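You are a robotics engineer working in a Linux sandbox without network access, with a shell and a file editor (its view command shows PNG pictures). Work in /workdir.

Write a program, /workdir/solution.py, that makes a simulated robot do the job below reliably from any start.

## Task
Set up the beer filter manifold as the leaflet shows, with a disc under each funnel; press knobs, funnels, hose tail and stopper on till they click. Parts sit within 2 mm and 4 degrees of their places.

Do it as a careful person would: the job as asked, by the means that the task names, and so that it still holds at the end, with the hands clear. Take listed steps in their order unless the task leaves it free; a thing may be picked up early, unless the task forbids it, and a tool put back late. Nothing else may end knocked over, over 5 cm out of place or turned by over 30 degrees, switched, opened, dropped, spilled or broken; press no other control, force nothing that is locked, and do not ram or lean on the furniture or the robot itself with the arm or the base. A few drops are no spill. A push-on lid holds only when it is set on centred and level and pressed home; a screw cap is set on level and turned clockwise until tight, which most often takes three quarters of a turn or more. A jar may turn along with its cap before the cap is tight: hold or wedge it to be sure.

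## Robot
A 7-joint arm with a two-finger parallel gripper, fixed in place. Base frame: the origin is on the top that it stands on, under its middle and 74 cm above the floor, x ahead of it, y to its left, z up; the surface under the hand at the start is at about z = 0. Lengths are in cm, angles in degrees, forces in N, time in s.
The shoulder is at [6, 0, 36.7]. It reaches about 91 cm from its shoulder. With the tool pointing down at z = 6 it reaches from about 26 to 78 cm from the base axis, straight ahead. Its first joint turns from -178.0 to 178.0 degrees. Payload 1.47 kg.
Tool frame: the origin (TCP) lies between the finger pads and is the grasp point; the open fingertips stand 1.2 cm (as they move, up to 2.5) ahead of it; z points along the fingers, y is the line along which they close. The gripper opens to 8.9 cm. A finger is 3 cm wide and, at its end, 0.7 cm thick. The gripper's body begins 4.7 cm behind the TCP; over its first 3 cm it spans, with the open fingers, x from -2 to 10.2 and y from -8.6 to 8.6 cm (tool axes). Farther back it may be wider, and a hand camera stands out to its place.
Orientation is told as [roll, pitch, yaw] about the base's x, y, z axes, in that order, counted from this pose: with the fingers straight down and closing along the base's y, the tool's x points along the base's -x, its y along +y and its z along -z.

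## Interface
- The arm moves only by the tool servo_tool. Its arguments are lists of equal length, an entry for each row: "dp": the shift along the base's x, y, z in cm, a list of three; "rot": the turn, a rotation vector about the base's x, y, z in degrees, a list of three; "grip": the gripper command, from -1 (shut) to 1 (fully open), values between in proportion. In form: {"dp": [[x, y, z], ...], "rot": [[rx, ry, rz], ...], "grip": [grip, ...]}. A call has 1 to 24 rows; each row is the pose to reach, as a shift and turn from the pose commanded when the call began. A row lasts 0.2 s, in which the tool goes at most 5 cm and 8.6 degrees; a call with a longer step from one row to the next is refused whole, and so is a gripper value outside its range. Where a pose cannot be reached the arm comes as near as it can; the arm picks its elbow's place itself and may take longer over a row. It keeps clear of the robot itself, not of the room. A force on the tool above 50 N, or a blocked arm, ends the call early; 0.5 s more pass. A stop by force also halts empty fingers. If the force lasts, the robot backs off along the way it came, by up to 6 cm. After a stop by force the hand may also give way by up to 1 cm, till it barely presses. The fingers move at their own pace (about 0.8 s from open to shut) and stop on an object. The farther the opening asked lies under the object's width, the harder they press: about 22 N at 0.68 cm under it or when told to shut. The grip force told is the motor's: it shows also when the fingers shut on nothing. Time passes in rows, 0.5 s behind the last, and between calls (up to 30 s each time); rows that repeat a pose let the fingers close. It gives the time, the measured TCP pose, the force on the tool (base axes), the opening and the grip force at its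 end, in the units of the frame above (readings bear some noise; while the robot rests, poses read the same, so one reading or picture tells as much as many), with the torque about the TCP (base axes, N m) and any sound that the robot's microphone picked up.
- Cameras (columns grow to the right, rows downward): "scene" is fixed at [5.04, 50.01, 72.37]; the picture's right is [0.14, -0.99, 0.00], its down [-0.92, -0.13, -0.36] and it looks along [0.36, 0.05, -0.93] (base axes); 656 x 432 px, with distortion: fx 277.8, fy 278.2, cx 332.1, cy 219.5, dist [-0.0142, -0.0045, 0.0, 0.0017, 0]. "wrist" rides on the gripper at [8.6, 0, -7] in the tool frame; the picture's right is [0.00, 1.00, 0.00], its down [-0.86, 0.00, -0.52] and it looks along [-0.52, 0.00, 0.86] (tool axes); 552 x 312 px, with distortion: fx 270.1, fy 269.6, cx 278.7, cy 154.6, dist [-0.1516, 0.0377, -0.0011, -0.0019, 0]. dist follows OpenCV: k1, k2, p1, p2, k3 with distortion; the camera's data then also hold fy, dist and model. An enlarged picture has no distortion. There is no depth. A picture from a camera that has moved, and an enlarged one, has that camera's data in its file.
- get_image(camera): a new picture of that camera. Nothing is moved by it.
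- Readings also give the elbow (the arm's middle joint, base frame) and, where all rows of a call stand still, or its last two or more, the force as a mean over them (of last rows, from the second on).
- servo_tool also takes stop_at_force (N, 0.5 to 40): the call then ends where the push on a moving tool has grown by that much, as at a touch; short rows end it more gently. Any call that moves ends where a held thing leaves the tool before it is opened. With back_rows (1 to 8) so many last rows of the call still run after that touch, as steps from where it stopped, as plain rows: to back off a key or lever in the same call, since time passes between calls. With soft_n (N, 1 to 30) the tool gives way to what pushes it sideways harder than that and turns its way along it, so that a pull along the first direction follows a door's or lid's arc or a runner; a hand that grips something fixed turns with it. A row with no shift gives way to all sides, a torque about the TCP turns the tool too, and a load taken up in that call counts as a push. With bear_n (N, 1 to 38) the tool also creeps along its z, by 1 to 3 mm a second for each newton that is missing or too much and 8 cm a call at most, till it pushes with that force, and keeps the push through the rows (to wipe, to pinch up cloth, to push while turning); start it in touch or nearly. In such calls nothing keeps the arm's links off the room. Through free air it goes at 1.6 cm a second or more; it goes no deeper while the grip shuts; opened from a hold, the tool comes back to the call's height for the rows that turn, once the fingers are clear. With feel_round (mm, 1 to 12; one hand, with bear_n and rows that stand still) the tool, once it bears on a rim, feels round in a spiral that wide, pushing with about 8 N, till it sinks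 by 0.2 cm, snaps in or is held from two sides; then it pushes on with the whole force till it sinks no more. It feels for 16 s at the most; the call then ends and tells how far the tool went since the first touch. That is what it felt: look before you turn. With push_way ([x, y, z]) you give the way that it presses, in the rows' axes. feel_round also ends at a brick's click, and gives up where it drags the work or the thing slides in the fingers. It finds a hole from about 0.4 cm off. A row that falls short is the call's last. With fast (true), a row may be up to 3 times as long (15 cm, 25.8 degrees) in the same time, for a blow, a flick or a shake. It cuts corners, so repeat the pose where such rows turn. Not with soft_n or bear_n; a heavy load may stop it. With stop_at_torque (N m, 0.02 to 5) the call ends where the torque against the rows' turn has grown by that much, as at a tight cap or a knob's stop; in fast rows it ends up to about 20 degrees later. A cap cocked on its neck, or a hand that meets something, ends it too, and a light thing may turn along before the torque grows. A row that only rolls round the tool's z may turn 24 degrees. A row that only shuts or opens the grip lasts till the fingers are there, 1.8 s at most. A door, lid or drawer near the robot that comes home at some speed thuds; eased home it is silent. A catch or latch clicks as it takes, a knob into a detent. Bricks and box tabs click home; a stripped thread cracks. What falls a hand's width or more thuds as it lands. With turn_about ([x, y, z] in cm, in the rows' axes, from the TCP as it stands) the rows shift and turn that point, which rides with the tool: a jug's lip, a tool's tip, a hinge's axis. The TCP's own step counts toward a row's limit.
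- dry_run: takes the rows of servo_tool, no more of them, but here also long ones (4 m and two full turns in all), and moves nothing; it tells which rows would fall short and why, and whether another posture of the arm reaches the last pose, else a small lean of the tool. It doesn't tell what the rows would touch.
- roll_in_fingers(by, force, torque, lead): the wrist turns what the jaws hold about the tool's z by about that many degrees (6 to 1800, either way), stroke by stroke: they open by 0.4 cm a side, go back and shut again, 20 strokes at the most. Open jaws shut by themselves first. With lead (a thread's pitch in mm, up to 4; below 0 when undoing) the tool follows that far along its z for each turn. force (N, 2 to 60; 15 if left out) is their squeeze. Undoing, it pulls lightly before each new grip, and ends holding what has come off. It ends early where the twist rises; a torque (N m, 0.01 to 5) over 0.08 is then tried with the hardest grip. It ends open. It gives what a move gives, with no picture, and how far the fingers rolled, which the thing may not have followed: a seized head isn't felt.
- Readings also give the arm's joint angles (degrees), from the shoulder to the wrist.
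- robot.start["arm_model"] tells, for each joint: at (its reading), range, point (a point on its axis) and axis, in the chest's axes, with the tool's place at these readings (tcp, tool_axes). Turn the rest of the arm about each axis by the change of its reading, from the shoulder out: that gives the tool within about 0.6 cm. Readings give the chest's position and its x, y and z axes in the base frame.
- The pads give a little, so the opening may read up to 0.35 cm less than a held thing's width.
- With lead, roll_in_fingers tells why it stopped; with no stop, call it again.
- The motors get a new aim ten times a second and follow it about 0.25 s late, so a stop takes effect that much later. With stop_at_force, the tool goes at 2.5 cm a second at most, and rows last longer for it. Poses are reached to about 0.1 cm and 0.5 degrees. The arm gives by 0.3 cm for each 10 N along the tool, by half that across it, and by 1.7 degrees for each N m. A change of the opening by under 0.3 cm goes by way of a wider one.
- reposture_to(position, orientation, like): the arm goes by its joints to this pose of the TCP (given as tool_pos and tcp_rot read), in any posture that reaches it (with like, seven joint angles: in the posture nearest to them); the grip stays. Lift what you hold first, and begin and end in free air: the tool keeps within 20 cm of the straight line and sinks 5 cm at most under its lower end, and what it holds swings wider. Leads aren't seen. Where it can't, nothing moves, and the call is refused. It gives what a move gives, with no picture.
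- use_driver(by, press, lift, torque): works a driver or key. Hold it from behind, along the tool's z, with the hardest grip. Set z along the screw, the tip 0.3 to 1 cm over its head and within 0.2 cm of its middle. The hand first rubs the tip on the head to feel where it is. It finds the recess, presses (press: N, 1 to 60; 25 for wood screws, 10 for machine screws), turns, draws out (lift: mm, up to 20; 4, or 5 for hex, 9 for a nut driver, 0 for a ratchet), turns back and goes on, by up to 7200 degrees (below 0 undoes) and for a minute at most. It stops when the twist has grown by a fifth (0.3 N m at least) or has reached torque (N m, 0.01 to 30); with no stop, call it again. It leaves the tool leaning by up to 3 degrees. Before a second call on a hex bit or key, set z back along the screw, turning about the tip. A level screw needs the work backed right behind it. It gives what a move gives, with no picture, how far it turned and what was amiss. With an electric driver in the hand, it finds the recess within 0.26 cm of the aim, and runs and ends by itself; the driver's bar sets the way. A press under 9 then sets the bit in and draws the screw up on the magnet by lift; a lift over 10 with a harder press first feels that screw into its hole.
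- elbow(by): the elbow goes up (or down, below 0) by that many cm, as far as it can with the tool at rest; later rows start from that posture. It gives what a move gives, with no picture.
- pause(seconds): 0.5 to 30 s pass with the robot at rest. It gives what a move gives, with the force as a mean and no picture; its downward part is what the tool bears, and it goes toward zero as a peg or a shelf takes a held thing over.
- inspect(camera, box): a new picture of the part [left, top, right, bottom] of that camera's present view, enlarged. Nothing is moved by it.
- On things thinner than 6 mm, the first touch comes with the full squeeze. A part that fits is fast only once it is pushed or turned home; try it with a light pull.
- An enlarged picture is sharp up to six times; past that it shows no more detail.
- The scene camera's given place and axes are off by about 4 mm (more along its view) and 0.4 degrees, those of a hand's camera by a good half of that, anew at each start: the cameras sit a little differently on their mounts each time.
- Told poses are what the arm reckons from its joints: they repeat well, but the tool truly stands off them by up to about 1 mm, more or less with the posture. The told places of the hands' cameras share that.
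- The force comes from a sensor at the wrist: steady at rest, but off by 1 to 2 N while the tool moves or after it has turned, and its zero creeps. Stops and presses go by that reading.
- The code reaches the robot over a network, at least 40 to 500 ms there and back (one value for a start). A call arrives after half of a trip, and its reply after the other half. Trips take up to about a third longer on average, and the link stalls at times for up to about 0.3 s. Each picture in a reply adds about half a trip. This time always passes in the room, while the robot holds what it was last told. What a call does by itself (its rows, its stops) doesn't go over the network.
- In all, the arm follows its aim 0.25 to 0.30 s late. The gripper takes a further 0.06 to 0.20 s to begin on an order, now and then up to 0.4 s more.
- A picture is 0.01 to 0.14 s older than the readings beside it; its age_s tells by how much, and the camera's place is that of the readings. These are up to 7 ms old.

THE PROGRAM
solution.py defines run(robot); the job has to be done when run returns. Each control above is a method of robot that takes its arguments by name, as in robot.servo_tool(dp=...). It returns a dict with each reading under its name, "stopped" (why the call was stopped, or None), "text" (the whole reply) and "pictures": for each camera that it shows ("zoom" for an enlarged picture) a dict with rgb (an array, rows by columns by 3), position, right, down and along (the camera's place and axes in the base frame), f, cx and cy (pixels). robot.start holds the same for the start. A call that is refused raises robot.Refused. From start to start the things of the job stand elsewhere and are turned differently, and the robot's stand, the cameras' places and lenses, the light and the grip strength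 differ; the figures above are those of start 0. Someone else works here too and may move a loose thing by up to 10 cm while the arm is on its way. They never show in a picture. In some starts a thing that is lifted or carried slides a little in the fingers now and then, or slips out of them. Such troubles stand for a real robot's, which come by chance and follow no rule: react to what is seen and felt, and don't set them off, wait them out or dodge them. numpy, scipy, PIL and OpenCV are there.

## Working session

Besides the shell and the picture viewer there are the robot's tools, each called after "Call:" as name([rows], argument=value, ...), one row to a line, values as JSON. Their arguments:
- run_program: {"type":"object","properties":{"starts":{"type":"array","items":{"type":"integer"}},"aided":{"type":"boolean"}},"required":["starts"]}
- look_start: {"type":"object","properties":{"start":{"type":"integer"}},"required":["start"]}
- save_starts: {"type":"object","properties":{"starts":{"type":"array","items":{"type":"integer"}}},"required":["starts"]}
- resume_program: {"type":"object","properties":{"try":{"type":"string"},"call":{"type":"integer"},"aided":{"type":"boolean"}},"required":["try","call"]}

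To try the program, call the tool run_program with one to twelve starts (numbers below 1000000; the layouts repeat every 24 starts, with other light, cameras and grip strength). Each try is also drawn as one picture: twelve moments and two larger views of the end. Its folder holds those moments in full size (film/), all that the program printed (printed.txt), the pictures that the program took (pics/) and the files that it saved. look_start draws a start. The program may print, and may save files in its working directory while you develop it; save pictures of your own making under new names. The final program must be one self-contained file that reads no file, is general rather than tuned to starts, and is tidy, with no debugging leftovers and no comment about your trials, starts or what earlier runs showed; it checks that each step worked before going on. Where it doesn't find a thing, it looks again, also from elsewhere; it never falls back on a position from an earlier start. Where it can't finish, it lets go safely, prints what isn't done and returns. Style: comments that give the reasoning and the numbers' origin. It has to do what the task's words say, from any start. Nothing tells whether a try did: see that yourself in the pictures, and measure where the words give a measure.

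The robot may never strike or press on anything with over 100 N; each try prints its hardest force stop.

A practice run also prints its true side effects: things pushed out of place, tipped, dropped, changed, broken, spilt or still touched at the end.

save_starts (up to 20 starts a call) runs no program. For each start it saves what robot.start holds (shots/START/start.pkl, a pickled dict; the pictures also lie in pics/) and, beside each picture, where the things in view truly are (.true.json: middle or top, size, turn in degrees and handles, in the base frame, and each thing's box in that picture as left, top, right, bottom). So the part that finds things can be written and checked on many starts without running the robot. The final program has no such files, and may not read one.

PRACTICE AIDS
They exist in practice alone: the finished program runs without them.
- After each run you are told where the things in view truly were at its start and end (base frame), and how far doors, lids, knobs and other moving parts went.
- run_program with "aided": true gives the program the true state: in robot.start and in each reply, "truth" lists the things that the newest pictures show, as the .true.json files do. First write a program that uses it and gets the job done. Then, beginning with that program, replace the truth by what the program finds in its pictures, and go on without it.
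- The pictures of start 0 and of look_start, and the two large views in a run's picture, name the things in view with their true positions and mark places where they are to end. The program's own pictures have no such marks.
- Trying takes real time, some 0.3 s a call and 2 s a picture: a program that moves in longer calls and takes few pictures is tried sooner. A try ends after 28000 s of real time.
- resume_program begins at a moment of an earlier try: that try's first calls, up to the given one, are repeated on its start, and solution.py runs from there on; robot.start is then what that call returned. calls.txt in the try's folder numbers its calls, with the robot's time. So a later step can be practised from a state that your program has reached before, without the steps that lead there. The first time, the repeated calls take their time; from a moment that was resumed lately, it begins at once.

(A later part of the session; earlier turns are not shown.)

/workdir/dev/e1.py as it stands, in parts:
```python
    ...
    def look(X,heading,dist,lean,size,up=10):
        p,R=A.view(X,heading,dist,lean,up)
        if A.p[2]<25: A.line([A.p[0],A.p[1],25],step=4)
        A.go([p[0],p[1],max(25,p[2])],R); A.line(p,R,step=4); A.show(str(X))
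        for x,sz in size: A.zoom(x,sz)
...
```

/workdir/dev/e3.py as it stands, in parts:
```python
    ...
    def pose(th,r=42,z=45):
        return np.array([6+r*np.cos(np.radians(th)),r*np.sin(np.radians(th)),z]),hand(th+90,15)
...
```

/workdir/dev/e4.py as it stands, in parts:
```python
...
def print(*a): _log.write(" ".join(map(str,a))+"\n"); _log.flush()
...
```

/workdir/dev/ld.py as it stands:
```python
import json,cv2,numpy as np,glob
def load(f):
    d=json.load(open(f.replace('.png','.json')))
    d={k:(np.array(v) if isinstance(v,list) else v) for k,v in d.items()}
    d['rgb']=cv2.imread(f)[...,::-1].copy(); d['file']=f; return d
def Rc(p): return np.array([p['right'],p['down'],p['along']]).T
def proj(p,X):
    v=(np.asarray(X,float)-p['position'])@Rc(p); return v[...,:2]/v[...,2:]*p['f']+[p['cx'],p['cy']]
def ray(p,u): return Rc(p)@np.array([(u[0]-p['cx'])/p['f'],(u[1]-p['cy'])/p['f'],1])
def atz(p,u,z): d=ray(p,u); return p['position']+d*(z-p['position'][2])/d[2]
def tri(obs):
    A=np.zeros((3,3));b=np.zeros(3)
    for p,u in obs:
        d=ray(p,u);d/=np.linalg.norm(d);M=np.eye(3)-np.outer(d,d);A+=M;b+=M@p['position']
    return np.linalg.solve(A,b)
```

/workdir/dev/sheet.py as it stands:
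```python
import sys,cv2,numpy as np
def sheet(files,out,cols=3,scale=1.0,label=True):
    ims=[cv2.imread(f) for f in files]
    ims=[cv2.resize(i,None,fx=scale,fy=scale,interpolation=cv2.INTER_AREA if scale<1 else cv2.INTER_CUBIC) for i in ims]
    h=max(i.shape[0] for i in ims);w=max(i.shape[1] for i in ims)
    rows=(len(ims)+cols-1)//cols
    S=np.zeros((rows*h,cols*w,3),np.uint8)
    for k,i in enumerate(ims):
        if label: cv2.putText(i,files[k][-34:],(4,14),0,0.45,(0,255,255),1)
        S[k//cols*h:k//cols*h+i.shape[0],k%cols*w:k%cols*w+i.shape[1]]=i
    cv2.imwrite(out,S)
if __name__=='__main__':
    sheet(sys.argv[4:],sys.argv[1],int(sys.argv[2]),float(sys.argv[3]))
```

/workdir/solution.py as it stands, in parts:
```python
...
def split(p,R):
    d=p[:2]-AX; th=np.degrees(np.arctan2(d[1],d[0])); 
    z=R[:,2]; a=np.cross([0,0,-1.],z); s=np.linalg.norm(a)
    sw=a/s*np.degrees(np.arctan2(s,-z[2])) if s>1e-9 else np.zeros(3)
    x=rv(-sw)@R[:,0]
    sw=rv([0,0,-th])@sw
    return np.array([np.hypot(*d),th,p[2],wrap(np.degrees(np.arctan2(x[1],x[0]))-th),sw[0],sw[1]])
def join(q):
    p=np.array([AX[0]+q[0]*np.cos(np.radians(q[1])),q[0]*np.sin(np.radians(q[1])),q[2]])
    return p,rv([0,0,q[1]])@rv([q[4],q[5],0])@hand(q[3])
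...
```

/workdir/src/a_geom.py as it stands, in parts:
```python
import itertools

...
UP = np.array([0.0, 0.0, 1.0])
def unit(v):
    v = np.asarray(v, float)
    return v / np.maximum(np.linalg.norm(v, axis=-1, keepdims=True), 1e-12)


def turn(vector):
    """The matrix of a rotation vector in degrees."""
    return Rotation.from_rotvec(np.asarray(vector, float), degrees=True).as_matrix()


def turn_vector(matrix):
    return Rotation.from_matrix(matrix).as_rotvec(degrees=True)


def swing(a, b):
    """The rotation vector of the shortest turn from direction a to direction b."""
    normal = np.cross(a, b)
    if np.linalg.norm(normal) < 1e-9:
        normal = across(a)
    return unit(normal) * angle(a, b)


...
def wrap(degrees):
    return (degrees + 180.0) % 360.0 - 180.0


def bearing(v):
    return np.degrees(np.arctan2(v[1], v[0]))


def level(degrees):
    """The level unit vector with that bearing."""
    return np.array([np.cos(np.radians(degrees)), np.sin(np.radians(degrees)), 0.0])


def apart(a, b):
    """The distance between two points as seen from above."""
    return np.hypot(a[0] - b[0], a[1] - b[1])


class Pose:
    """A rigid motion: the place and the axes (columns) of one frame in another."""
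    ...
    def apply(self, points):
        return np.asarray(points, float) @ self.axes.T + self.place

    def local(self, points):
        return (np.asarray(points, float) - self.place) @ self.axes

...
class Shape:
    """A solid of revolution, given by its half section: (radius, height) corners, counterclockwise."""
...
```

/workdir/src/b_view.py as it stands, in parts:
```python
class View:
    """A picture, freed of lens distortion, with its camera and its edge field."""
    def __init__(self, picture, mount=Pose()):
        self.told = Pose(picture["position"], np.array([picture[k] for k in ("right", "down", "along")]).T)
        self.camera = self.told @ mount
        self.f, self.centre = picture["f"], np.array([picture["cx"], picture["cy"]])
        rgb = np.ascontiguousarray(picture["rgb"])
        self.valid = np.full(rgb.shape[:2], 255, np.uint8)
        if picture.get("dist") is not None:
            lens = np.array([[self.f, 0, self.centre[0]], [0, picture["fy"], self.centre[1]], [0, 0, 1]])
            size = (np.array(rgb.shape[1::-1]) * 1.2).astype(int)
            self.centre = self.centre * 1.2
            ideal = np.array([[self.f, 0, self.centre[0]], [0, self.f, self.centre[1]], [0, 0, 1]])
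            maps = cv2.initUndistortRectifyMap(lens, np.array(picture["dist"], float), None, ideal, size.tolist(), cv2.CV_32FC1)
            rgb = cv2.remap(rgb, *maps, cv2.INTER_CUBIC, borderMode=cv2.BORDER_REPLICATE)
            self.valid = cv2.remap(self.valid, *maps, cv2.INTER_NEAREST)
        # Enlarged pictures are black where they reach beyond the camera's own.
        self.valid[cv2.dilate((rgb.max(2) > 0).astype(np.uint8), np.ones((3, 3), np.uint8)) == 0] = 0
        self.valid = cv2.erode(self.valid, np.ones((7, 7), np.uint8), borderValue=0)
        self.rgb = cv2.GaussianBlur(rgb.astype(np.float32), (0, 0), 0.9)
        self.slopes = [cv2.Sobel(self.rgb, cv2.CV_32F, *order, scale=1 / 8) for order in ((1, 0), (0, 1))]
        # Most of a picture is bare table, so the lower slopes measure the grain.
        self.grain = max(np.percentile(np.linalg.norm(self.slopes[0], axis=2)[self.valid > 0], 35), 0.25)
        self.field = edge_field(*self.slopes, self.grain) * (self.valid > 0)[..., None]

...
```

View /workdir/dev/s.png

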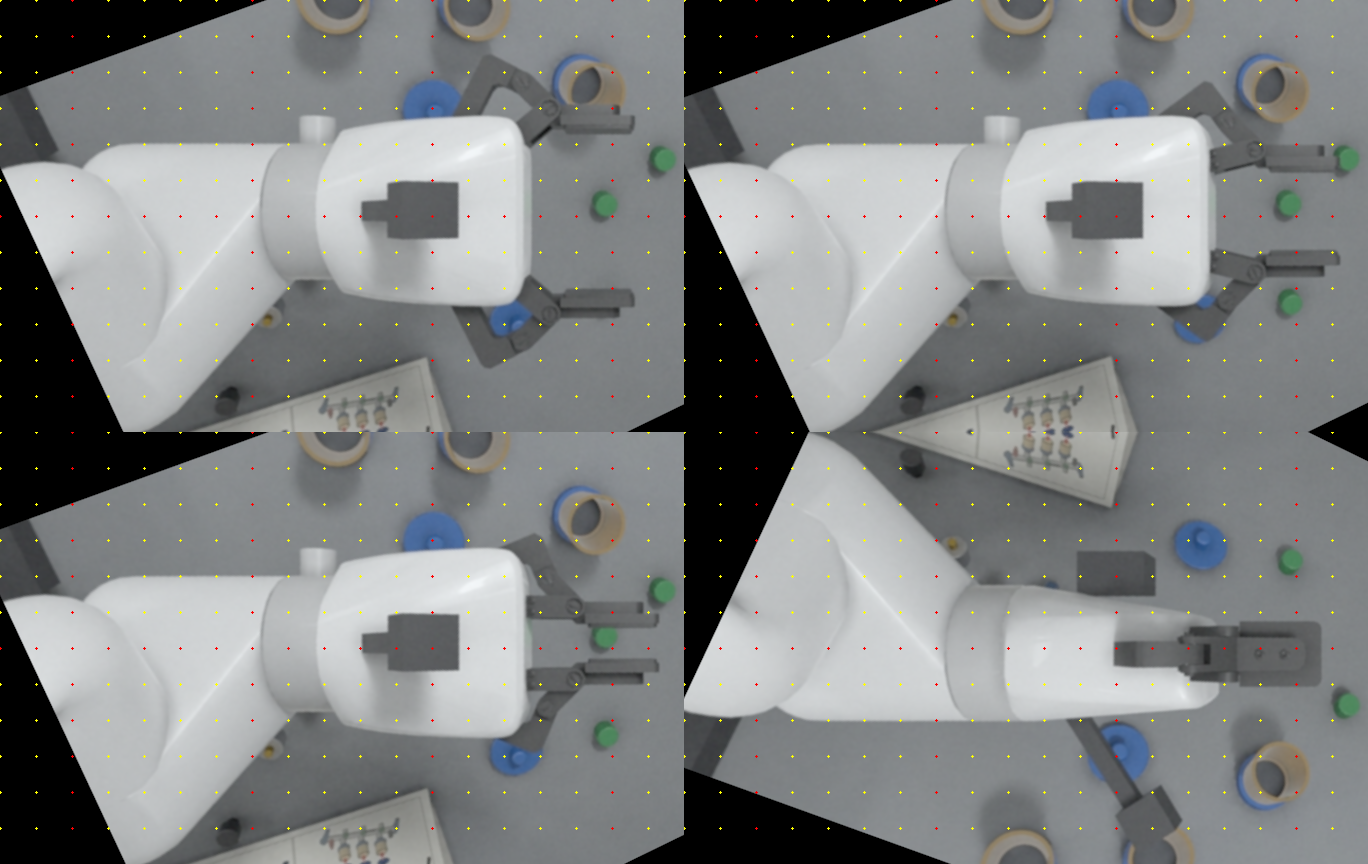

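```bash
cd /workdir; ls src dev; python3 dev/sheet.py dev/s.png 3 1.1 runs/008_start3/pics/{011,012,015,016}_zoom.png $(ls runs/008_start5/pics/*zoom.png | sed -n '5,6p')
```

```text
dev:
calib.py
e1.py
e2.py
e3.py
e4.py
ld.py
lib0.py
mosaic.py
s.png
s2.png
sheet.py

src:
a_geom.py
b_view.py
```

View /workdir/dev/s.png

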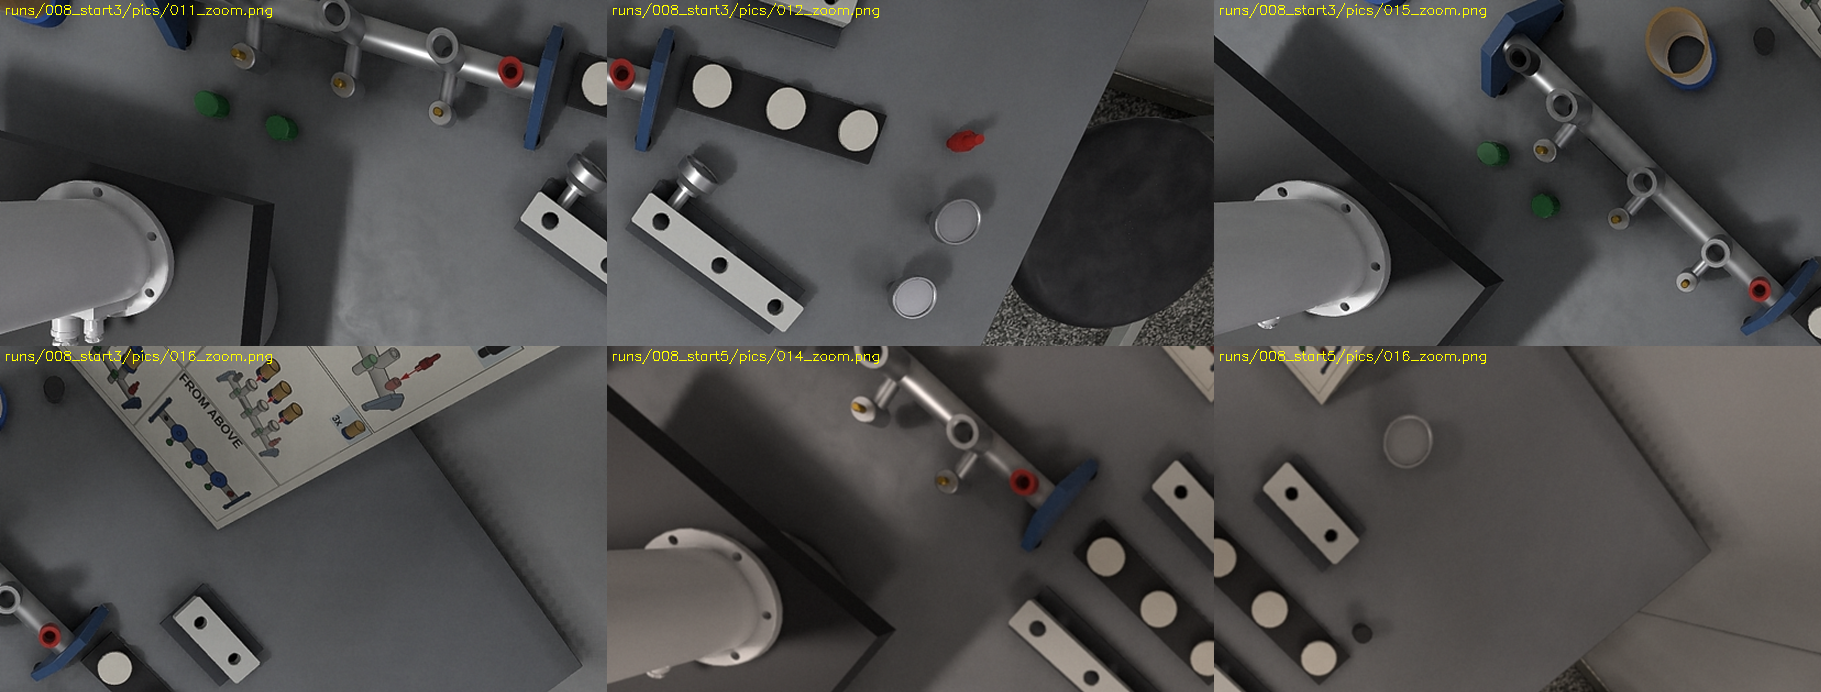

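```bash
cd /workdir; python3 - <<'E'
import sys; sys.path.insert(0,'dev')
from ld import *
np.set_printoptions(precision=2,suppress=True)
L=lambda n,s=3:load(f'runs/008_start{s}/pics/{n:03d}_zoom.png')
def S(x,y): return ((x%607.2)/1.1,(y%346.5)/1.1)
print('small rack holes',tri([(L(16),S(200,623)),(load('runs/008_start3/pics/014_wrist.png'),(0,0))]) if 0 else '')
# start 0 close views
A=lambda n:load(f'runs/004_start0/pics/{n:03d}_zoom.png'); Z=lambda n:load(f'runs/003_start0/pics/{n:03d}_zoom.png')
print('plate corner top',tri([(L(11),S(252,200)),(L(15),S(1487,284))]),'low',tri([(L(11),S(275,204)),(L(15),S(1503,280))]))
for z in (3.5,4,4.5):
    c=[atz(L(12),S(*u),z) for u in [(649,192),(806,311),(788,334),(631,215),(661,221),(719,265),(775,307)]]
    print(z,'big',np.linalg.norm(c[0]-c[1]),np.linalg.norm(c[1]-c[2]),np.linalg.norm(c[4]-c[6]))
    c=[atz(L(16),S(*u),z) for u in [(195,594),(261,663),(240,684),(173,615),(200,623),(234,659)]]
    print(z,'small',np.linalg.norm(c[0]-c[1]),np.linalg.norm(c[1]-c[2]),np.linalg.norm(c[4]-c[5]))
W=load('runs/007_start0/pics/139_zoom.png'); W2=load('runs/007_start0/pics/112_zoom.png')
def T(x,y): return ((x%442)/.8,(y%252)/.8)
print('hole',tri([(W,T(1707,214)),(W2,T(1208,150)),(Z(3),((214)/.9036/1.4,(725-553)/.9036/1.4))]),tri([(W,T(1370,211)),(W2,T(990,150))]))
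c=[atz(L(12),S(*u),.4) for u in [(692,56),(886,115),(870,163),(677,104)]]; print('tray',np.linalg.norm(c[0]-c[1]),np.linalg.norm(c[1]-c[2]))
print('endplate top',tri([(A(77),(217,281)),(A(64),(111,110))]),tri([(A(77),(322,281)),(A(64),(111,110))]))
for u in [(124,178),(124,205),(217,258),(322,258),(217,281),(413,178),(413,205)]:
    p=A(77); d=ray(p,u); print(u,[p['position']+d*(y-p['position'][1])/d[1] for y in (38.9,)])
for u in [(111,110),(140,108),(143,208),(170,207),(215,252)]:
    print(u,atz(A(64),u,6.3))
print('pipe',[atz(A(69),u,3.7) for u in [(238,100),(318,100)]])
print('leaflet',atz(L(16),S(217,529),0.2))
E
```

```text
small rack holes 
plate corner top [ 14.16 -12.78  10.11] low [ 13.57 -12.76   6.47]
3.5 big 21.81772996780758 3.2855701987591015 15.923190626566843
3.5 small 11.20802758540702 3.263358719816548 5.862509698836221
4 big 21.602267495283304 3.253123327351249 15.76594007722291
4 small 11.097035036531931 3.231041838059606 5.804453552086007
4.5 big 21.386805022759038 3.2206764559433996 15.608689527878965
4.5 small 10.986042487656835 3.198724956302658 5.746397405335799
hole [38.04 -2.61  4.01] [19.57 -0.05  6.43]
tray 21.537900886725442 5.002335810076359
endplate top [30.38 40.31  4.93] [26.9  46.18 -2.21]
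(124, 178) [array([34.55, 38.9 ,  0.31])]
(124, 205) [array([34.34, 38.9 ,  1.98])]
(217, 258) [array([30.39, 38.9 ,  5.  ])]
(322, 258) [array([26.34, 38.9 ,  5.01])]
(217, 281) [array([30.33, 38.9 ,  6.19])]
(413, 178) [array([22.33, 38.9 ,  0.35])]
(413, 205) [array([22.51, 38.9 ,  2.03])]
(111, 110) [30.74 39.51  6.3 ]
(140, 108) [30.82 38.44  6.3 ]
(143, 208) [26.92 39.54  6.3 ]
(170, 207) [26.97 38.49  6.3 ]
(215, 252) [25.04 37.27  6.3 ]
pipe [array([26.69, 22.87,  3.7 ]), array([29.62, 22.89,  3.7 ])]
leaflet [ 51.92 -37.89   0.2 ]
```

```bash
cd /workdir; cat > src/c_parts.py <<'E'
class Block:
    """An obstacle: a box, or a cylinder round its own z, and the margin that its doubtful place asks for."""

    def __init__(self, pose, half, margin, is_round=False):
        self.pose, self.half, self.margin, self.is_round = pose, np.array(half, float), margin, is_round

    def distance(self, points):
        out = np.abs(self.pose.local(points))
        if self.is_round:
            out = np.stack([np.hypot(out[..., 0], out[..., 1]), out[..., 2]], -1) - self.half[1:]
        else:
            out = out - self.half
        return np.linalg.norm(np.maximum(out, 0), axis=-1) + np.minimum(out.max(-1), 0) - self.margin

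    def hides(self, points, eye):
        """Which of the points (own frame) does the box hide from the eye?"""
        ways = eye - points + 1e-9
        low, high = (-self.half - points) / ways, (self.half - points) / ways
        return np.minimum(np.maximum(low, high).min(1), 1) > np.maximum(np.minimum(low, high).max(1), 0)


def box(pose, low, high, margin):
    low, high = np.array(low, float), np.array(high, float)
    return Block(pose @ Pose((low + high) / 2), (high - low) / 2, margin)


def drums(pose, sizes, margin):
    """Cylinders round the pose's z, each given by radius, lower end and upper end."""
    return [Block(pose @ Pose((0, 0, (low + high) / 2)), (r, r, (high - low) / 2), margin, True) for r, low, high in sizes]


class Kind:
    """A sort of part.

    bulk: cylinders that enclose it. tilts: the angles of its axis at which it can rest on a table.
    width, hold: the diameter that the pads grip, and its height over the foot; bite: how far the
    fingertips go past that height. entry: how far it goes into or over its seat.
    """

    def __init__(self, name, colour, shape, bulk, tilts, width, hold, bite, entry, clicks):
        self.name, self.colour, self.shape, self.bulk, self.tilts = name, colour, shape, bulk, tilts
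        self.width, self.hold, self.bite, self.entry, self.clicks = width, hold, bite, entry, clicks

    def resting(self, spot, tilt, heading=0.0):
        """Its pose on the table with its middle over the spot and its top leaning toward the heading."""
        axes = turn([0, 0, heading]) @ turn([0, tilt, 0])
        foot = np.array([spot[0], spot[1], 0.0]) - axes @ self.shape.middle * [1, 1, 0]
        r, z = self.shape.section.T
        return Pose(foot - UP * (z * axes[2, 2] - r * abs(axes[2, 0])).min(), axes)

    def middle(self, pose):
        return pose.apply(self.shape.middle)

    def balls(self):
        """Balls (x, y, z, radius) that stand for it in clearance tests."""
        return np.array([[*level(a)[:2] * (r - 0.3), z, 0.3] for r, low, high in self.bulk
                         for z in np.linspace(low + 0.3, high - 0.3, int((high - low) / 2) + 2) for a in range(0, 360, 45)])


# All sections are in cm, measured from close pictures of the parts from several sides.
KNOB = Kind("valve knob", "green", Shape([(0, 0), (1.19, 0), (1.2, 1.87), (1.07, 2), (0, 2)]),
            bulk=[(1.2, 0, 2)], tilts=(0, 90, 180), width=2.4, hold=1.2, bite=0.8, entry=1.1, clicks=True)
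TAIL = Kind("hose tail", "red",
            Shape([(0, 0), (0.5, 0), (0.59, 0.09), (0.59, 1.4), (1.04, 1.4), (1.04, 2.8), (0.56, 2.8), (0.46, 3.5),
                   (0.57, 3.5), (0.46, 4.2), (0.57, 4.2), (0.46, 4.9), (0, 4.9)], unseen=(1, 7, 9)),
            bulk=[(0.6, 0, 4.9), (1.05, 1.4, 2.8)], tilts=(0, 90), width=2.1, hold=2.2, bite=0.55, entry=1.4, clicks=True)
STOPPER = Kind("stopper", "black",
               Shape([(0, 0), (0.5, 0), (0.59, 0.09), (0.59, 1.4), (1.03, 1.4), (1.03, 3.05), (0.9, 3.2), (0, 3.2)], unseen=(1,)),
               bulk=[(0.6, 0, 1.4), (1.05, 1.4, 3.2)], tilts=(0, 90, 180), width=2.1, hold=2.3, bite=0.65, entry=1.4, clicks=True)
HEAD = Kind("filter head", "steel",
            Shape([(0, 0), (0.7, 0), (0.8, 0.1), (0.8, 2.6), (1.4, 2.6), (1.4, 3), (2.4, 4), (2.4, 5.2), (2.31, 5.3),
                   (2.16, 5.3), (2.05, 5.18), (2.05, 4.97), (0, 4.97)], unseen=(1,)),
            bulk=[(0.8, 0, 2.6), (1.7, 2.6, 3.5), (2.4, 3.5, 5.3)], tilts=(0, 70, 90, 180),
            width=4.8, hold=4.6, bite=1.1, entry=2.6, clicks=False)
DISC = Kind("disc", "white", Shape([(0, 0), (1.99, 0), (1.99, 0.56), (0, 0.6)]),
            bulk=[(2, 0, 0.6)], tilts=(0,), width=4.0, hold=0.35, bite=0.15, entry=0.3, clicks=False)
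FUNNEL = Kind("funnel", "amber",
              Shape([(2.45, 0), (2.89, 0), (2.89, 1.4), (2.47, 1.4), (2.82, 6.8), (2.48, 6.8), (2.15, 1.4), (1.85, 1.4),
                     (1.85, 1), (2.45, 1)], unseen=(6, 7, 8, 9)),
              bulk=[(2.9, 0, 1.4), (2.8, 1.4, 6.8)], tilts=(0, 90, 180), width=5.6, hold=6.3, bite=1.4, entry=0.8, clicks=True)
LID = Kind("lid", "blue",
           Shape([(0, 0), (2.29, 0), (2.4, 0.68), (2.9, 0.68), (2.9, 0.9), (2.8, 1), (0.8, 1), (0.8, 2.6), (0.6, 2.8), (0, 2.8)]),
           bulk=[(2.4, 0, 0.7), (2.9, 0.7, 1), (0.8, 1, 2.8)], tilts=(0, 143, 180),
           width=1.6, hold=1.95, bite=0.7, entry=0.7, clicks=False)
KINDS = (KNOB, TAIL, STOPPER, HEAD, DISC, FUNNEL, LID)  # the order of the leaflet's steps

# The manifold's own round fittings, with heights over the table.
SOCKET = Shape([(0, 5.5), (1.4, 5.5), (1.4, 8.2), (1, 8.2), (0.84, 8), (0.84, 5.7), (0, 5.7)], unseen=(1, 5))
PORT = Shape([(0, 5.1), (1.15, 5.1), (1.15, 6.4), (0.78, 6.4), (0.63, 6.24), (0.63, 5.3), (0, 5.3)], unseen=(1, 5))
VALVE = Shape([(0, 2.1), (1.15, 2.1), (1.15, 4.7), (1.05, 4.8), (0.4, 4.8), (0.4, 5.78), (0.28, 5.9), (0, 5.9)])


class Station:
    """A fitting of the manifold, the parts that it takes (kind, height of the foot), and how many are on."""

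    def __init__(self, name, fitting, x, y, takes):
        self.name, self.fitting, self.spot, self.takes, self.filled = name, fitting, np.array([x, y, 0.0]), takes, 0

    def wants(self):
        return self.takes[self.filled][0] if self.filled < len(self.takes) else None

    def seat(self, manifold, layer=None):
        return manifold @ Pose(self.spot + UP * self.takes[self.filled if layer is None else layer][1])

    def pieces(self, manifold):
        return [(self.fitting, manifold @ Pose(self.spot))] + [
            (kind.shape, self.seat(manifold, layer)) for layer, (kind, _) in enumerate(self.takes[:self.filled])]

    def blocks(self, manifold):
        blocks = drums(manifold @ Pose(self.spot), [(self.fitting.radius, 2, 4.8 if self.fitting is VALVE else self.fitting.height)], 0.05)
        if self.fitting is VALVE:
            blocks += drums(manifold @ Pose(self.spot), [(0.4, 4.8, 5.9)], 0.05)
        for layer, (kind, _) in enumerate(self.takes[:self.filled]):
            blocks += drums(self.seat(manifold, layer), kind.bulk, 0.05)
        return blocks


def manifold_stations():
    """The manifold's frame lies on the table under its middle socket, with x toward the red port."""
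    stack = [(HEAD, 5.6), (DISC, 10.58), (FUNNEL, 10.1), (LID, 16.22)]
    columns = (("left", -9.5), ("middle", 0.0), ("right", 9.5))
    return ([Station(f"{name} valve", VALVE, x, -5.2, [(KNOB, 4.8)]) for name, x in columns]
            + [Station("red port", PORT, 15.5, 0, [(TAIL, 5.0)]), Station("black port", PORT, -15.5, 0, [(STOPPER, 5.0)])]
            + [Station(f"{name} socket", SOCKET, x, 0, stack) for name, x in columns])


def manifold_frame_blocks(pose):
    """The pipe, the valves' arms and the two gabled end plates."""
    blocks = [Block(pose @ Pose((0, 0, 3.7), turn([0, 90, 0])), (1.5, 1.5, 18), 0.1, True)]
    blocks += [box(pose, (x - 0.7, -5, 2.8), (x + 0.7, 0, 4.4), 0.1) for x in (-9.5, 0, 9.5)]
    for x in (-18.1, 18.1):
        blocks += [box(pose, (x - 0.65, -y, 0), (x + 0.65, y, z), 0.1) for y, z in ((2.8, 6.3), (4.4, 5.2), (6.1, 3.6))]
    return blocks


# The robot's mounting plate on its foot, its column, and the post on the plate's back corner.
ROBOT_STAND = ([box(Pose(), (-14, -13, 6.3), (14.2, 21.5, 10.1), 0.4)] + drums(Pose(), [(15, 0, 2)], 0.3)
               + drums(Pose((6, 0, 0)), [(6.5, 10, 36)], 0.5) + drums(Pose((-10, 17, 0)), [(4, 10, 150)], 1.5))


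E
cat > src/e_arm.py <<'E'
class Setback(Exception):
    """A step did not work; the job may go on from a fresh look."""


class Dropped(Setback):
    """The held part has left the fingers."""


DOWN = np.diag([-1.0, 1.0, -1.0])  # the tool's axes at roll, pitch and yaw 0
SHOULDER = np.array([6.0, 0.0, 0.0])
WIDEST = 8.88


def hand(place, heading, lean=0.0):
    """A tool pose with the camera toward the heading and the fingers leaning that way from straight down."""
    return Pose(place, turn([0, 0, heading - 180]) @ DOWN @ turn([0, lean, 0]))


def fingertip(gap):
    """How far the fingertips stand ahead of the TCP: they swing on links 5.5 cm long."""
    return np.sqrt(5.5 ** 2 - (gap / 2 - 0.85) ** 2) - 3.0


def hand_balls(gap):
    """Balls (x, y, z, radius) in the tool frame that enclose the hand at this opening."""
    tip, y = fingertip(gap), gap / 2
    finger = ([(x, y + 0.35, tip - 0.33, 0.35) for x in (-1.3, -0.65, 0, 0.65, 1.3)]
              + [(x, y + 0.7, tip - back, 0.7) for x in (-1, 0, 1) for back in (1.35, 2.4, 3.5)]
              + [(0, y + out, tip - back, 1.6) for out, back in ((1.5, 4.9), (2.6, 6.0), (3.7, 7.2), (3.2, 8.6))])
    half = finger + [(0, 1, -6.9, 2.3), (0, 3.2, -7, 2.4), (0, 2.5, -10, 3.5), (0, 2, -14, 4.1)]
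    middle = ([(9.3, 0, -8.2, 2.6), (6, 0, -11, 1.6), (-4, 0, -9.2, 2.4), (-4, 0, -11.5, 2.4)]  # the camera, and the box on the back
              + [(0, 0, z, 5.2) for z in (-18, -22, -26)])
    return np.array(half + [(x, -side, z, r) for x, side, z, r in half] + middle)


def finger_screens(tool, gap):
    """The fingers as things that hide parts of a picture."""
    tip = fingertip(gap)
    fingers = [box(tool, (-1.7, low, tip - 7), (1.7, low + 1.8, tip + 0.1), 0) for low in (gap / 2 - 0.05, -gap / 2 - 1.75)]
    links = [box(tool, (-1.7, low, tip - 9), (1.7, low + 5, tip - 3.9), 0) for low in (gap / 2, -gap / 2 - 5)]
    return [(block, block.pose) for block in fingers + links]


def placed(balls, poses):
    """The balls at each of the poses: an array of poses by balls by 4."""
    places, axes = np.array([p.place for p in poses]), np.array([p.axes for p in poses])
    centres = balls[:, :3] @ axes.transpose(0, 2, 1) + places[:, None]
    return np.concatenate([centres, np.broadcast_to(balls[:, 3:], centres.shape[:2] + (1,))], -1)


def clearances(balls, blocks):
    """The least gap between each set of balls and each block: an array of sets by blocks."""
    low, high = (balls[..., :3] - balls[..., 3:]).min((0, 1)), (balls[..., :3] + balls[..., 3:]).max((0, 1))
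    gaps = np.full((len(balls), len(blocks)), 99.0)
    for i, block in enumerate(blocks):
        if np.linalg.norm(block.pose.place - np.clip(block.pose.place, low, high)) < np.linalg.norm(block.half) + 5:
            gaps[:, i] = (block.distance(balls[..., :3]) - balls[..., 3]).min(1)
    return gaps


class Kinematics:
    """The arm's joints as robot.start tells them."""

    def __init__(self, start):
        model, chest = start["arm_model"], np.array(start["chest position"])
        self.at, self.axes, self.points = np.array(model["at"]), unit(model["axis"]), np.array(model["point"]) + chest
        self.tool = Pose(np.array(model["tcp"]) + chest, Rotation.from_matrix(np.array(model["tool_axes"]).T).as_matrix())
        # A few degrees are kept from each stop; below 30 the elbow is all but straight.
        self.limits = np.array(model["range"]) + [5.0, -5.0]
        self.limits[3] = 30, self.limits[3, 1] + 2

    def forward(self, joints):
        """For rows of joint angles: the tool's places and axes, and the joints' points and axes."""
        axes, shift, points, ways = np.tile(np.eye(3), (len(joints), 1, 1)), np.zeros((len(joints), 3)), [], []
        for j, (way, point) in enumerate(zip(self.axes, self.points)):
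            points.append(axes @ point + shift)
            ways.append(axes @ way)
            axes = axes @ turn(np.outer(joints[:, j] - self.at[j], way))
            shift = points[-1] - axes @ point
        return axes @ self.tool.place + shift, axes @ self.tool.axes, np.stack(points, 1), np.stack(ways, 1)

    def poses(self, joints):
        return [Pose(*both) for both in zip(*self.forward(joints)[:2])]

    def solve(self, poses, seeds=None):
        """Joint angles for each pose, with the elbow up or else near the seeds, and whether they reach it."""
        places, axes = np.array([p.place for p in poses]), np.array([p.axes for p in poses])
        if seeds is None:
            wrists = places - 24 * axes[:, :, 2] - SHOULDER
            base = bearing(wrists.T)
            heading = np.array([bearing(turn(swing(a[:, 2], -UP)) @ a[:, 0]) for a in axes])
            seeds = np.outer(np.ones(len(poses)), [0, 10, 0, 120, 0, 50, 0])
            seeds[:, 0], seeds[:, 6] = base, wrap(base - heading)
        joints = np.array(np.broadcast_to(seeds, (len(poses), 7)), float)
        rest = joints.copy()
        for step in range(45):
            now, now_axes, points, ways = self.forward(joints)
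            # A radian of turn counts like 20 cm, about the hand's length.
            error = np.c_[places - now, 20 * np.radians(turn_vector(axes @ now_axes.transpose(0, 2, 1)))]
            rates = np.concatenate([np.cross(ways, now[:, None] - points), 20 * ways], 2)
            inverse = rates @ np.linalg.inv(rates.transpose(0, 2, 1) @ rates + (9 if step < 15 else 0.5) * np.eye(6))
            wish = np.clip(joints, *(self.limits + [6, -6]).T) - joints
            wish[:, 2] += 0.5 * (rest - joints)[:, 2]
            wish = np.radians(wish) * (step < 35)
            change = wish + np.einsum("nji,ni->nj", inverse, error - np.einsum("nji,nj->ni", rates, wish))
            change = np.degrees(change) / np.maximum(np.abs(change).max(1, keepdims=True) / 0.3, 1)
            joints = np.clip(joints + change, *self.limits.T)
        return joints, np.linalg.norm(error, axis=1) < 0.1

    def link_balls(self, joints):
        """Balls along the forearm, from the elbow to the wrist."""
        points = self.forward(joints)[2]
        centres = np.stack([points[:, 3] + (points[:, 5] - points[:, 3]) * t for t in np.linspace(0, 1, 6)], 1)
        return np.concatenate([centres, np.full(centres.shape[:2] + (1,), 7.5)], 2)


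class Arm:
    """The robot's controls, with the pose last commanded, the latest readings and the sounds heard."""

    def __init__(self, robot):
        self.robot, self.kinematics, self.sounds = robot, Kinematics(robot.start), []
        self.holding, self.grip = False, 1.0
        self.note(robot.start)
        self.aim, self.lens = self.tool, robot.start["pictures"]["wrist"]
        self.told_mount = self.tool.inverse() @ View(self.lens).told
        self.mount_error = Pose()

    def note(self, reading):
        self.tool = Pose(reading["tool_pos"], Rotation.from_euler("xyz", reading["tcp_rot"], degrees=True).as_matrix() @ DOWN)
        self.joints, self.force = np.array(reading["joint angles"]), np.array(reading["contact_force"])
        self.gap = reading["finger_gap"]
        self.sounds += re.findall(r"snap|click|pop|thud", " ".join(re.findall(r"heard:.*", reading["text"])))

    def run(self, control, aim, **arguments):
        """Make a call that should end with the tool commanded to the aim; True if it ran to its end."""
        reading = getattr(self.robot, control)(**arguments)
        self.note(reading)
        self.aim = self.tool if reading["stopped"] or aim is None else aim
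        if self.holding and "left the" in (reading["stopped"] or ""):
            self.holding = False
            raise Dropped("it slipped out of the fingers")
        return not reading["stopped"]

    def rows(self, poses, **options):
        for first in range(0, len(poses), 24):
            batch = poses[first:first + 24]
            if not self.run("servo_tool", batch[-1], grip=[self.grip] * len(batch), **self.offsets(batch), **options):
                return False
        return True

    def offsets(self, poses):
        return dict(dp=[(p.place - self.aim.place).tolist() for p in poses],
                    rot=[turn_vector(p.axes @ self.aim.axes.T).tolist() for p in poses])

    def line(self, goal, step=2.5, **options):
        """Go straight to the goal, by that many cm a row; True if nothing stopped the tool."""
        return self.rows(between(self.aim, goal, step)[1:], **options)

    def can_follow(self, poses):
        return "fall short" not in self.robot.dry_run(grip=[self.grip] * len(poses), **self.offsets(poses))["text"]

    def open_to(self, gap):
        self.grip = float(np.clip(2 * gap / WIDEST - 1, -1, 1))
        self.rows([self.aim])

    def by_joints(self, joints, pose):
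        turned = Rotation.from_matrix(pose.axes @ DOWN).as_euler("xyz", degrees=True)
        try:
            return self.run("reposture_to", pose, position=pose.place.tolist(), orientation=turned.tolist(), like=joints.tolist())
        except self.robot.Refused as refusal:
            raise Setback(f"the arm can't go there ({refusal})") from refusal

    def camera(self, tool=None):
        return (tool or self.tool) @ self.told_mount @ self.mount_error

    def wide_view(self):
        return self.framed(self.robot.get_image(camera="wrist")["pictures"]["wrist"])

    def enlarged(self, corners):
        return self.framed(self.robot.inspect(camera="wrist", box=[int(c) for c in corners])["pictures"]["zoom"])

    def framed(self, picture):
        view = View(picture, self.mount_error)
        view.tool = view.told @ self.told_mount.inverse()
        view.screens = finger_screens(view.tool, self.gap)
        return view

    def close_view(self, points, room):
        """An enlarged picture of the points, with that much room (cm) round each."""
        lens, size = self.lens, np.array(self.lens["rgb"].shape[1::-1])
        around = (np.reshape(points, (-1, 1, 3)) + room * np.vstack([np.eye(3), -np.eye(3)])).reshape(-1, 3)
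        seen = self.camera().local(around)
        seen = np.c_[np.clip(seen[:, :2] / np.maximum(seen[:, 2:], 1), -1.3, 1.3), np.ones(len(seen))]
        matrix = np.array([[lens["f"], 0, lens["cx"]], [0, lens["fy"], lens["cy"]], [0, 0, 1]])
        pixels = cv2.projectPoints(seen, np.zeros(3), np.zeros(3), matrix, np.array(lens["dist"], float))[0][:, 0]
        # The picture keeps the camera's proportions, and is sharp up to six times.
        half = size / 2 * np.clip((np.ptp(pixels, axis=0) / size).max(), 1 / 5, 1)
        middle = np.clip((pixels.min(0) + pixels.max(0)) / 2, half, size - half)
        return self.enlarged([*(middle - half), *(middle + half)])


def between(a, b, step):
    """Poses from a to b, both included, at most that many cm and 6 degrees apart."""
    shift, spin = b.place - a.place, turn_vector(b.axes @ a.axes.T)
    count = int(max(np.linalg.norm(shift) / step, np.linalg.norm(spin) / 6)) + 1
    return [Pose(a.place + shift * t, turn(spin * t) @ a.axes) for t in np.linspace(0, 1, count + 1)]


E
sed -i 's/^import itertools$/import itertools\nimport re/' src/a_geom.py
sed -i 's/        self.f, self.centre = picture\["f"\], np.array(\[picture\["cx"\], picture\["cy"\]\])/&\n        self.tool, self.screens = None, []/' src/b_view.py
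cat > dev/e5.py <<'E'
_log=open("log.txt","w")
def print(*a): _log.write(" ".join(map(str,a))+"\n"); _log.flush()
def run(robot):
    A=Arm(robot); K=A.kinematics
    A.line(Pose([*A.tool.place[:2],42],A.tool.axes),4)
    ths=list(range(-108,109,18))
    if A.tool.place[1]>0: ths=ths[::-1]
    for i,th in enumerate(ths):
        g=hand(SHOULDER+40*level(th)+45*UP,th+90,18)
        q,ok=K.solve([g]); q=q[0]; n=int(np.abs(q-A.joints)[0]//45)+1; q0=A.joints
        for k in range(1,n+1):
            qq=q0+(q-q0)*k/n; A.by_joints(qq,K.poses(qq[None])[0] if k<n else g)
        print(th,ok,q.round(1),A.joints,(A.tool.place-g.place).round(2),turn_vector(A.tool.axes@g.axes.T).round(2))
        A.enlarged([236,14,516,172])
        if i%2==0: A.enlarged([76,14,356,172])
E
cat src/{a_geom,b_view,c_parts,e_arm}.py dev/e5.py > solution.py; python3 - <<'E'
import pickle,time
exec(open('/workdir/solution.py').read().split('_log=')[0])
s=pickle.load(open('/workdir/shots/5/start.pkl','rb')); K=Kinematics(s)
P=[hand(SHOULDER+r*level(30)+z*UP,30+sp,l) for r,z,sp,l in [(40,45,90,18),(70,3,0,0),(76,3,0,15),(76,3,0,0),(20,3,0,0),(17,3,0,-15),(24,10,160,0),(24,10,-170,0),(24,10,180,0),(30,10,90,50),(30,17,90,-85),(30,10,0,60),(45,4,120,-25)]]
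t=time.time(); q,ok=K.solve(P); print(time.time()-t); print(np.c_[q.round(0),ok])
E
```

```text
0.01480722427368164
[[  19.  -14.    0.  112.   18.   85. -103.    1.]
 [  30.   73.   -0.   50.    0.   56.    0.    1.]
 [  30.   77.   -0.   48.    0.   40.    0.    1.]
 [  30.   88.   -0.   30.    0.   79.   -0.    0.]
 [  30.   19.   -0.  177.    0.  -16.    0.    1.]
 [  30.   15.    0.  172.    0.    8.    0.    1.]
 [  30.   -7.    0.  175.   -0.   13. -160.    1.]
 [  27.   -7.    4.  175.    2.   13.  169.    1.]
 [  44.   -8.  -18.  175.  -11.   13. -170.    0.]
 [   3.   20.    0.  145.   54.   58. -164.    1.]
 [  70.   35.   -0.  130.  -50.   94.  -11.    1.]
 [  30.   76.    0.  174.    0.  -90.    0.    0.]
 [  33.   32.   -0.  131.  -76.   23.  -45.    1.]]
```

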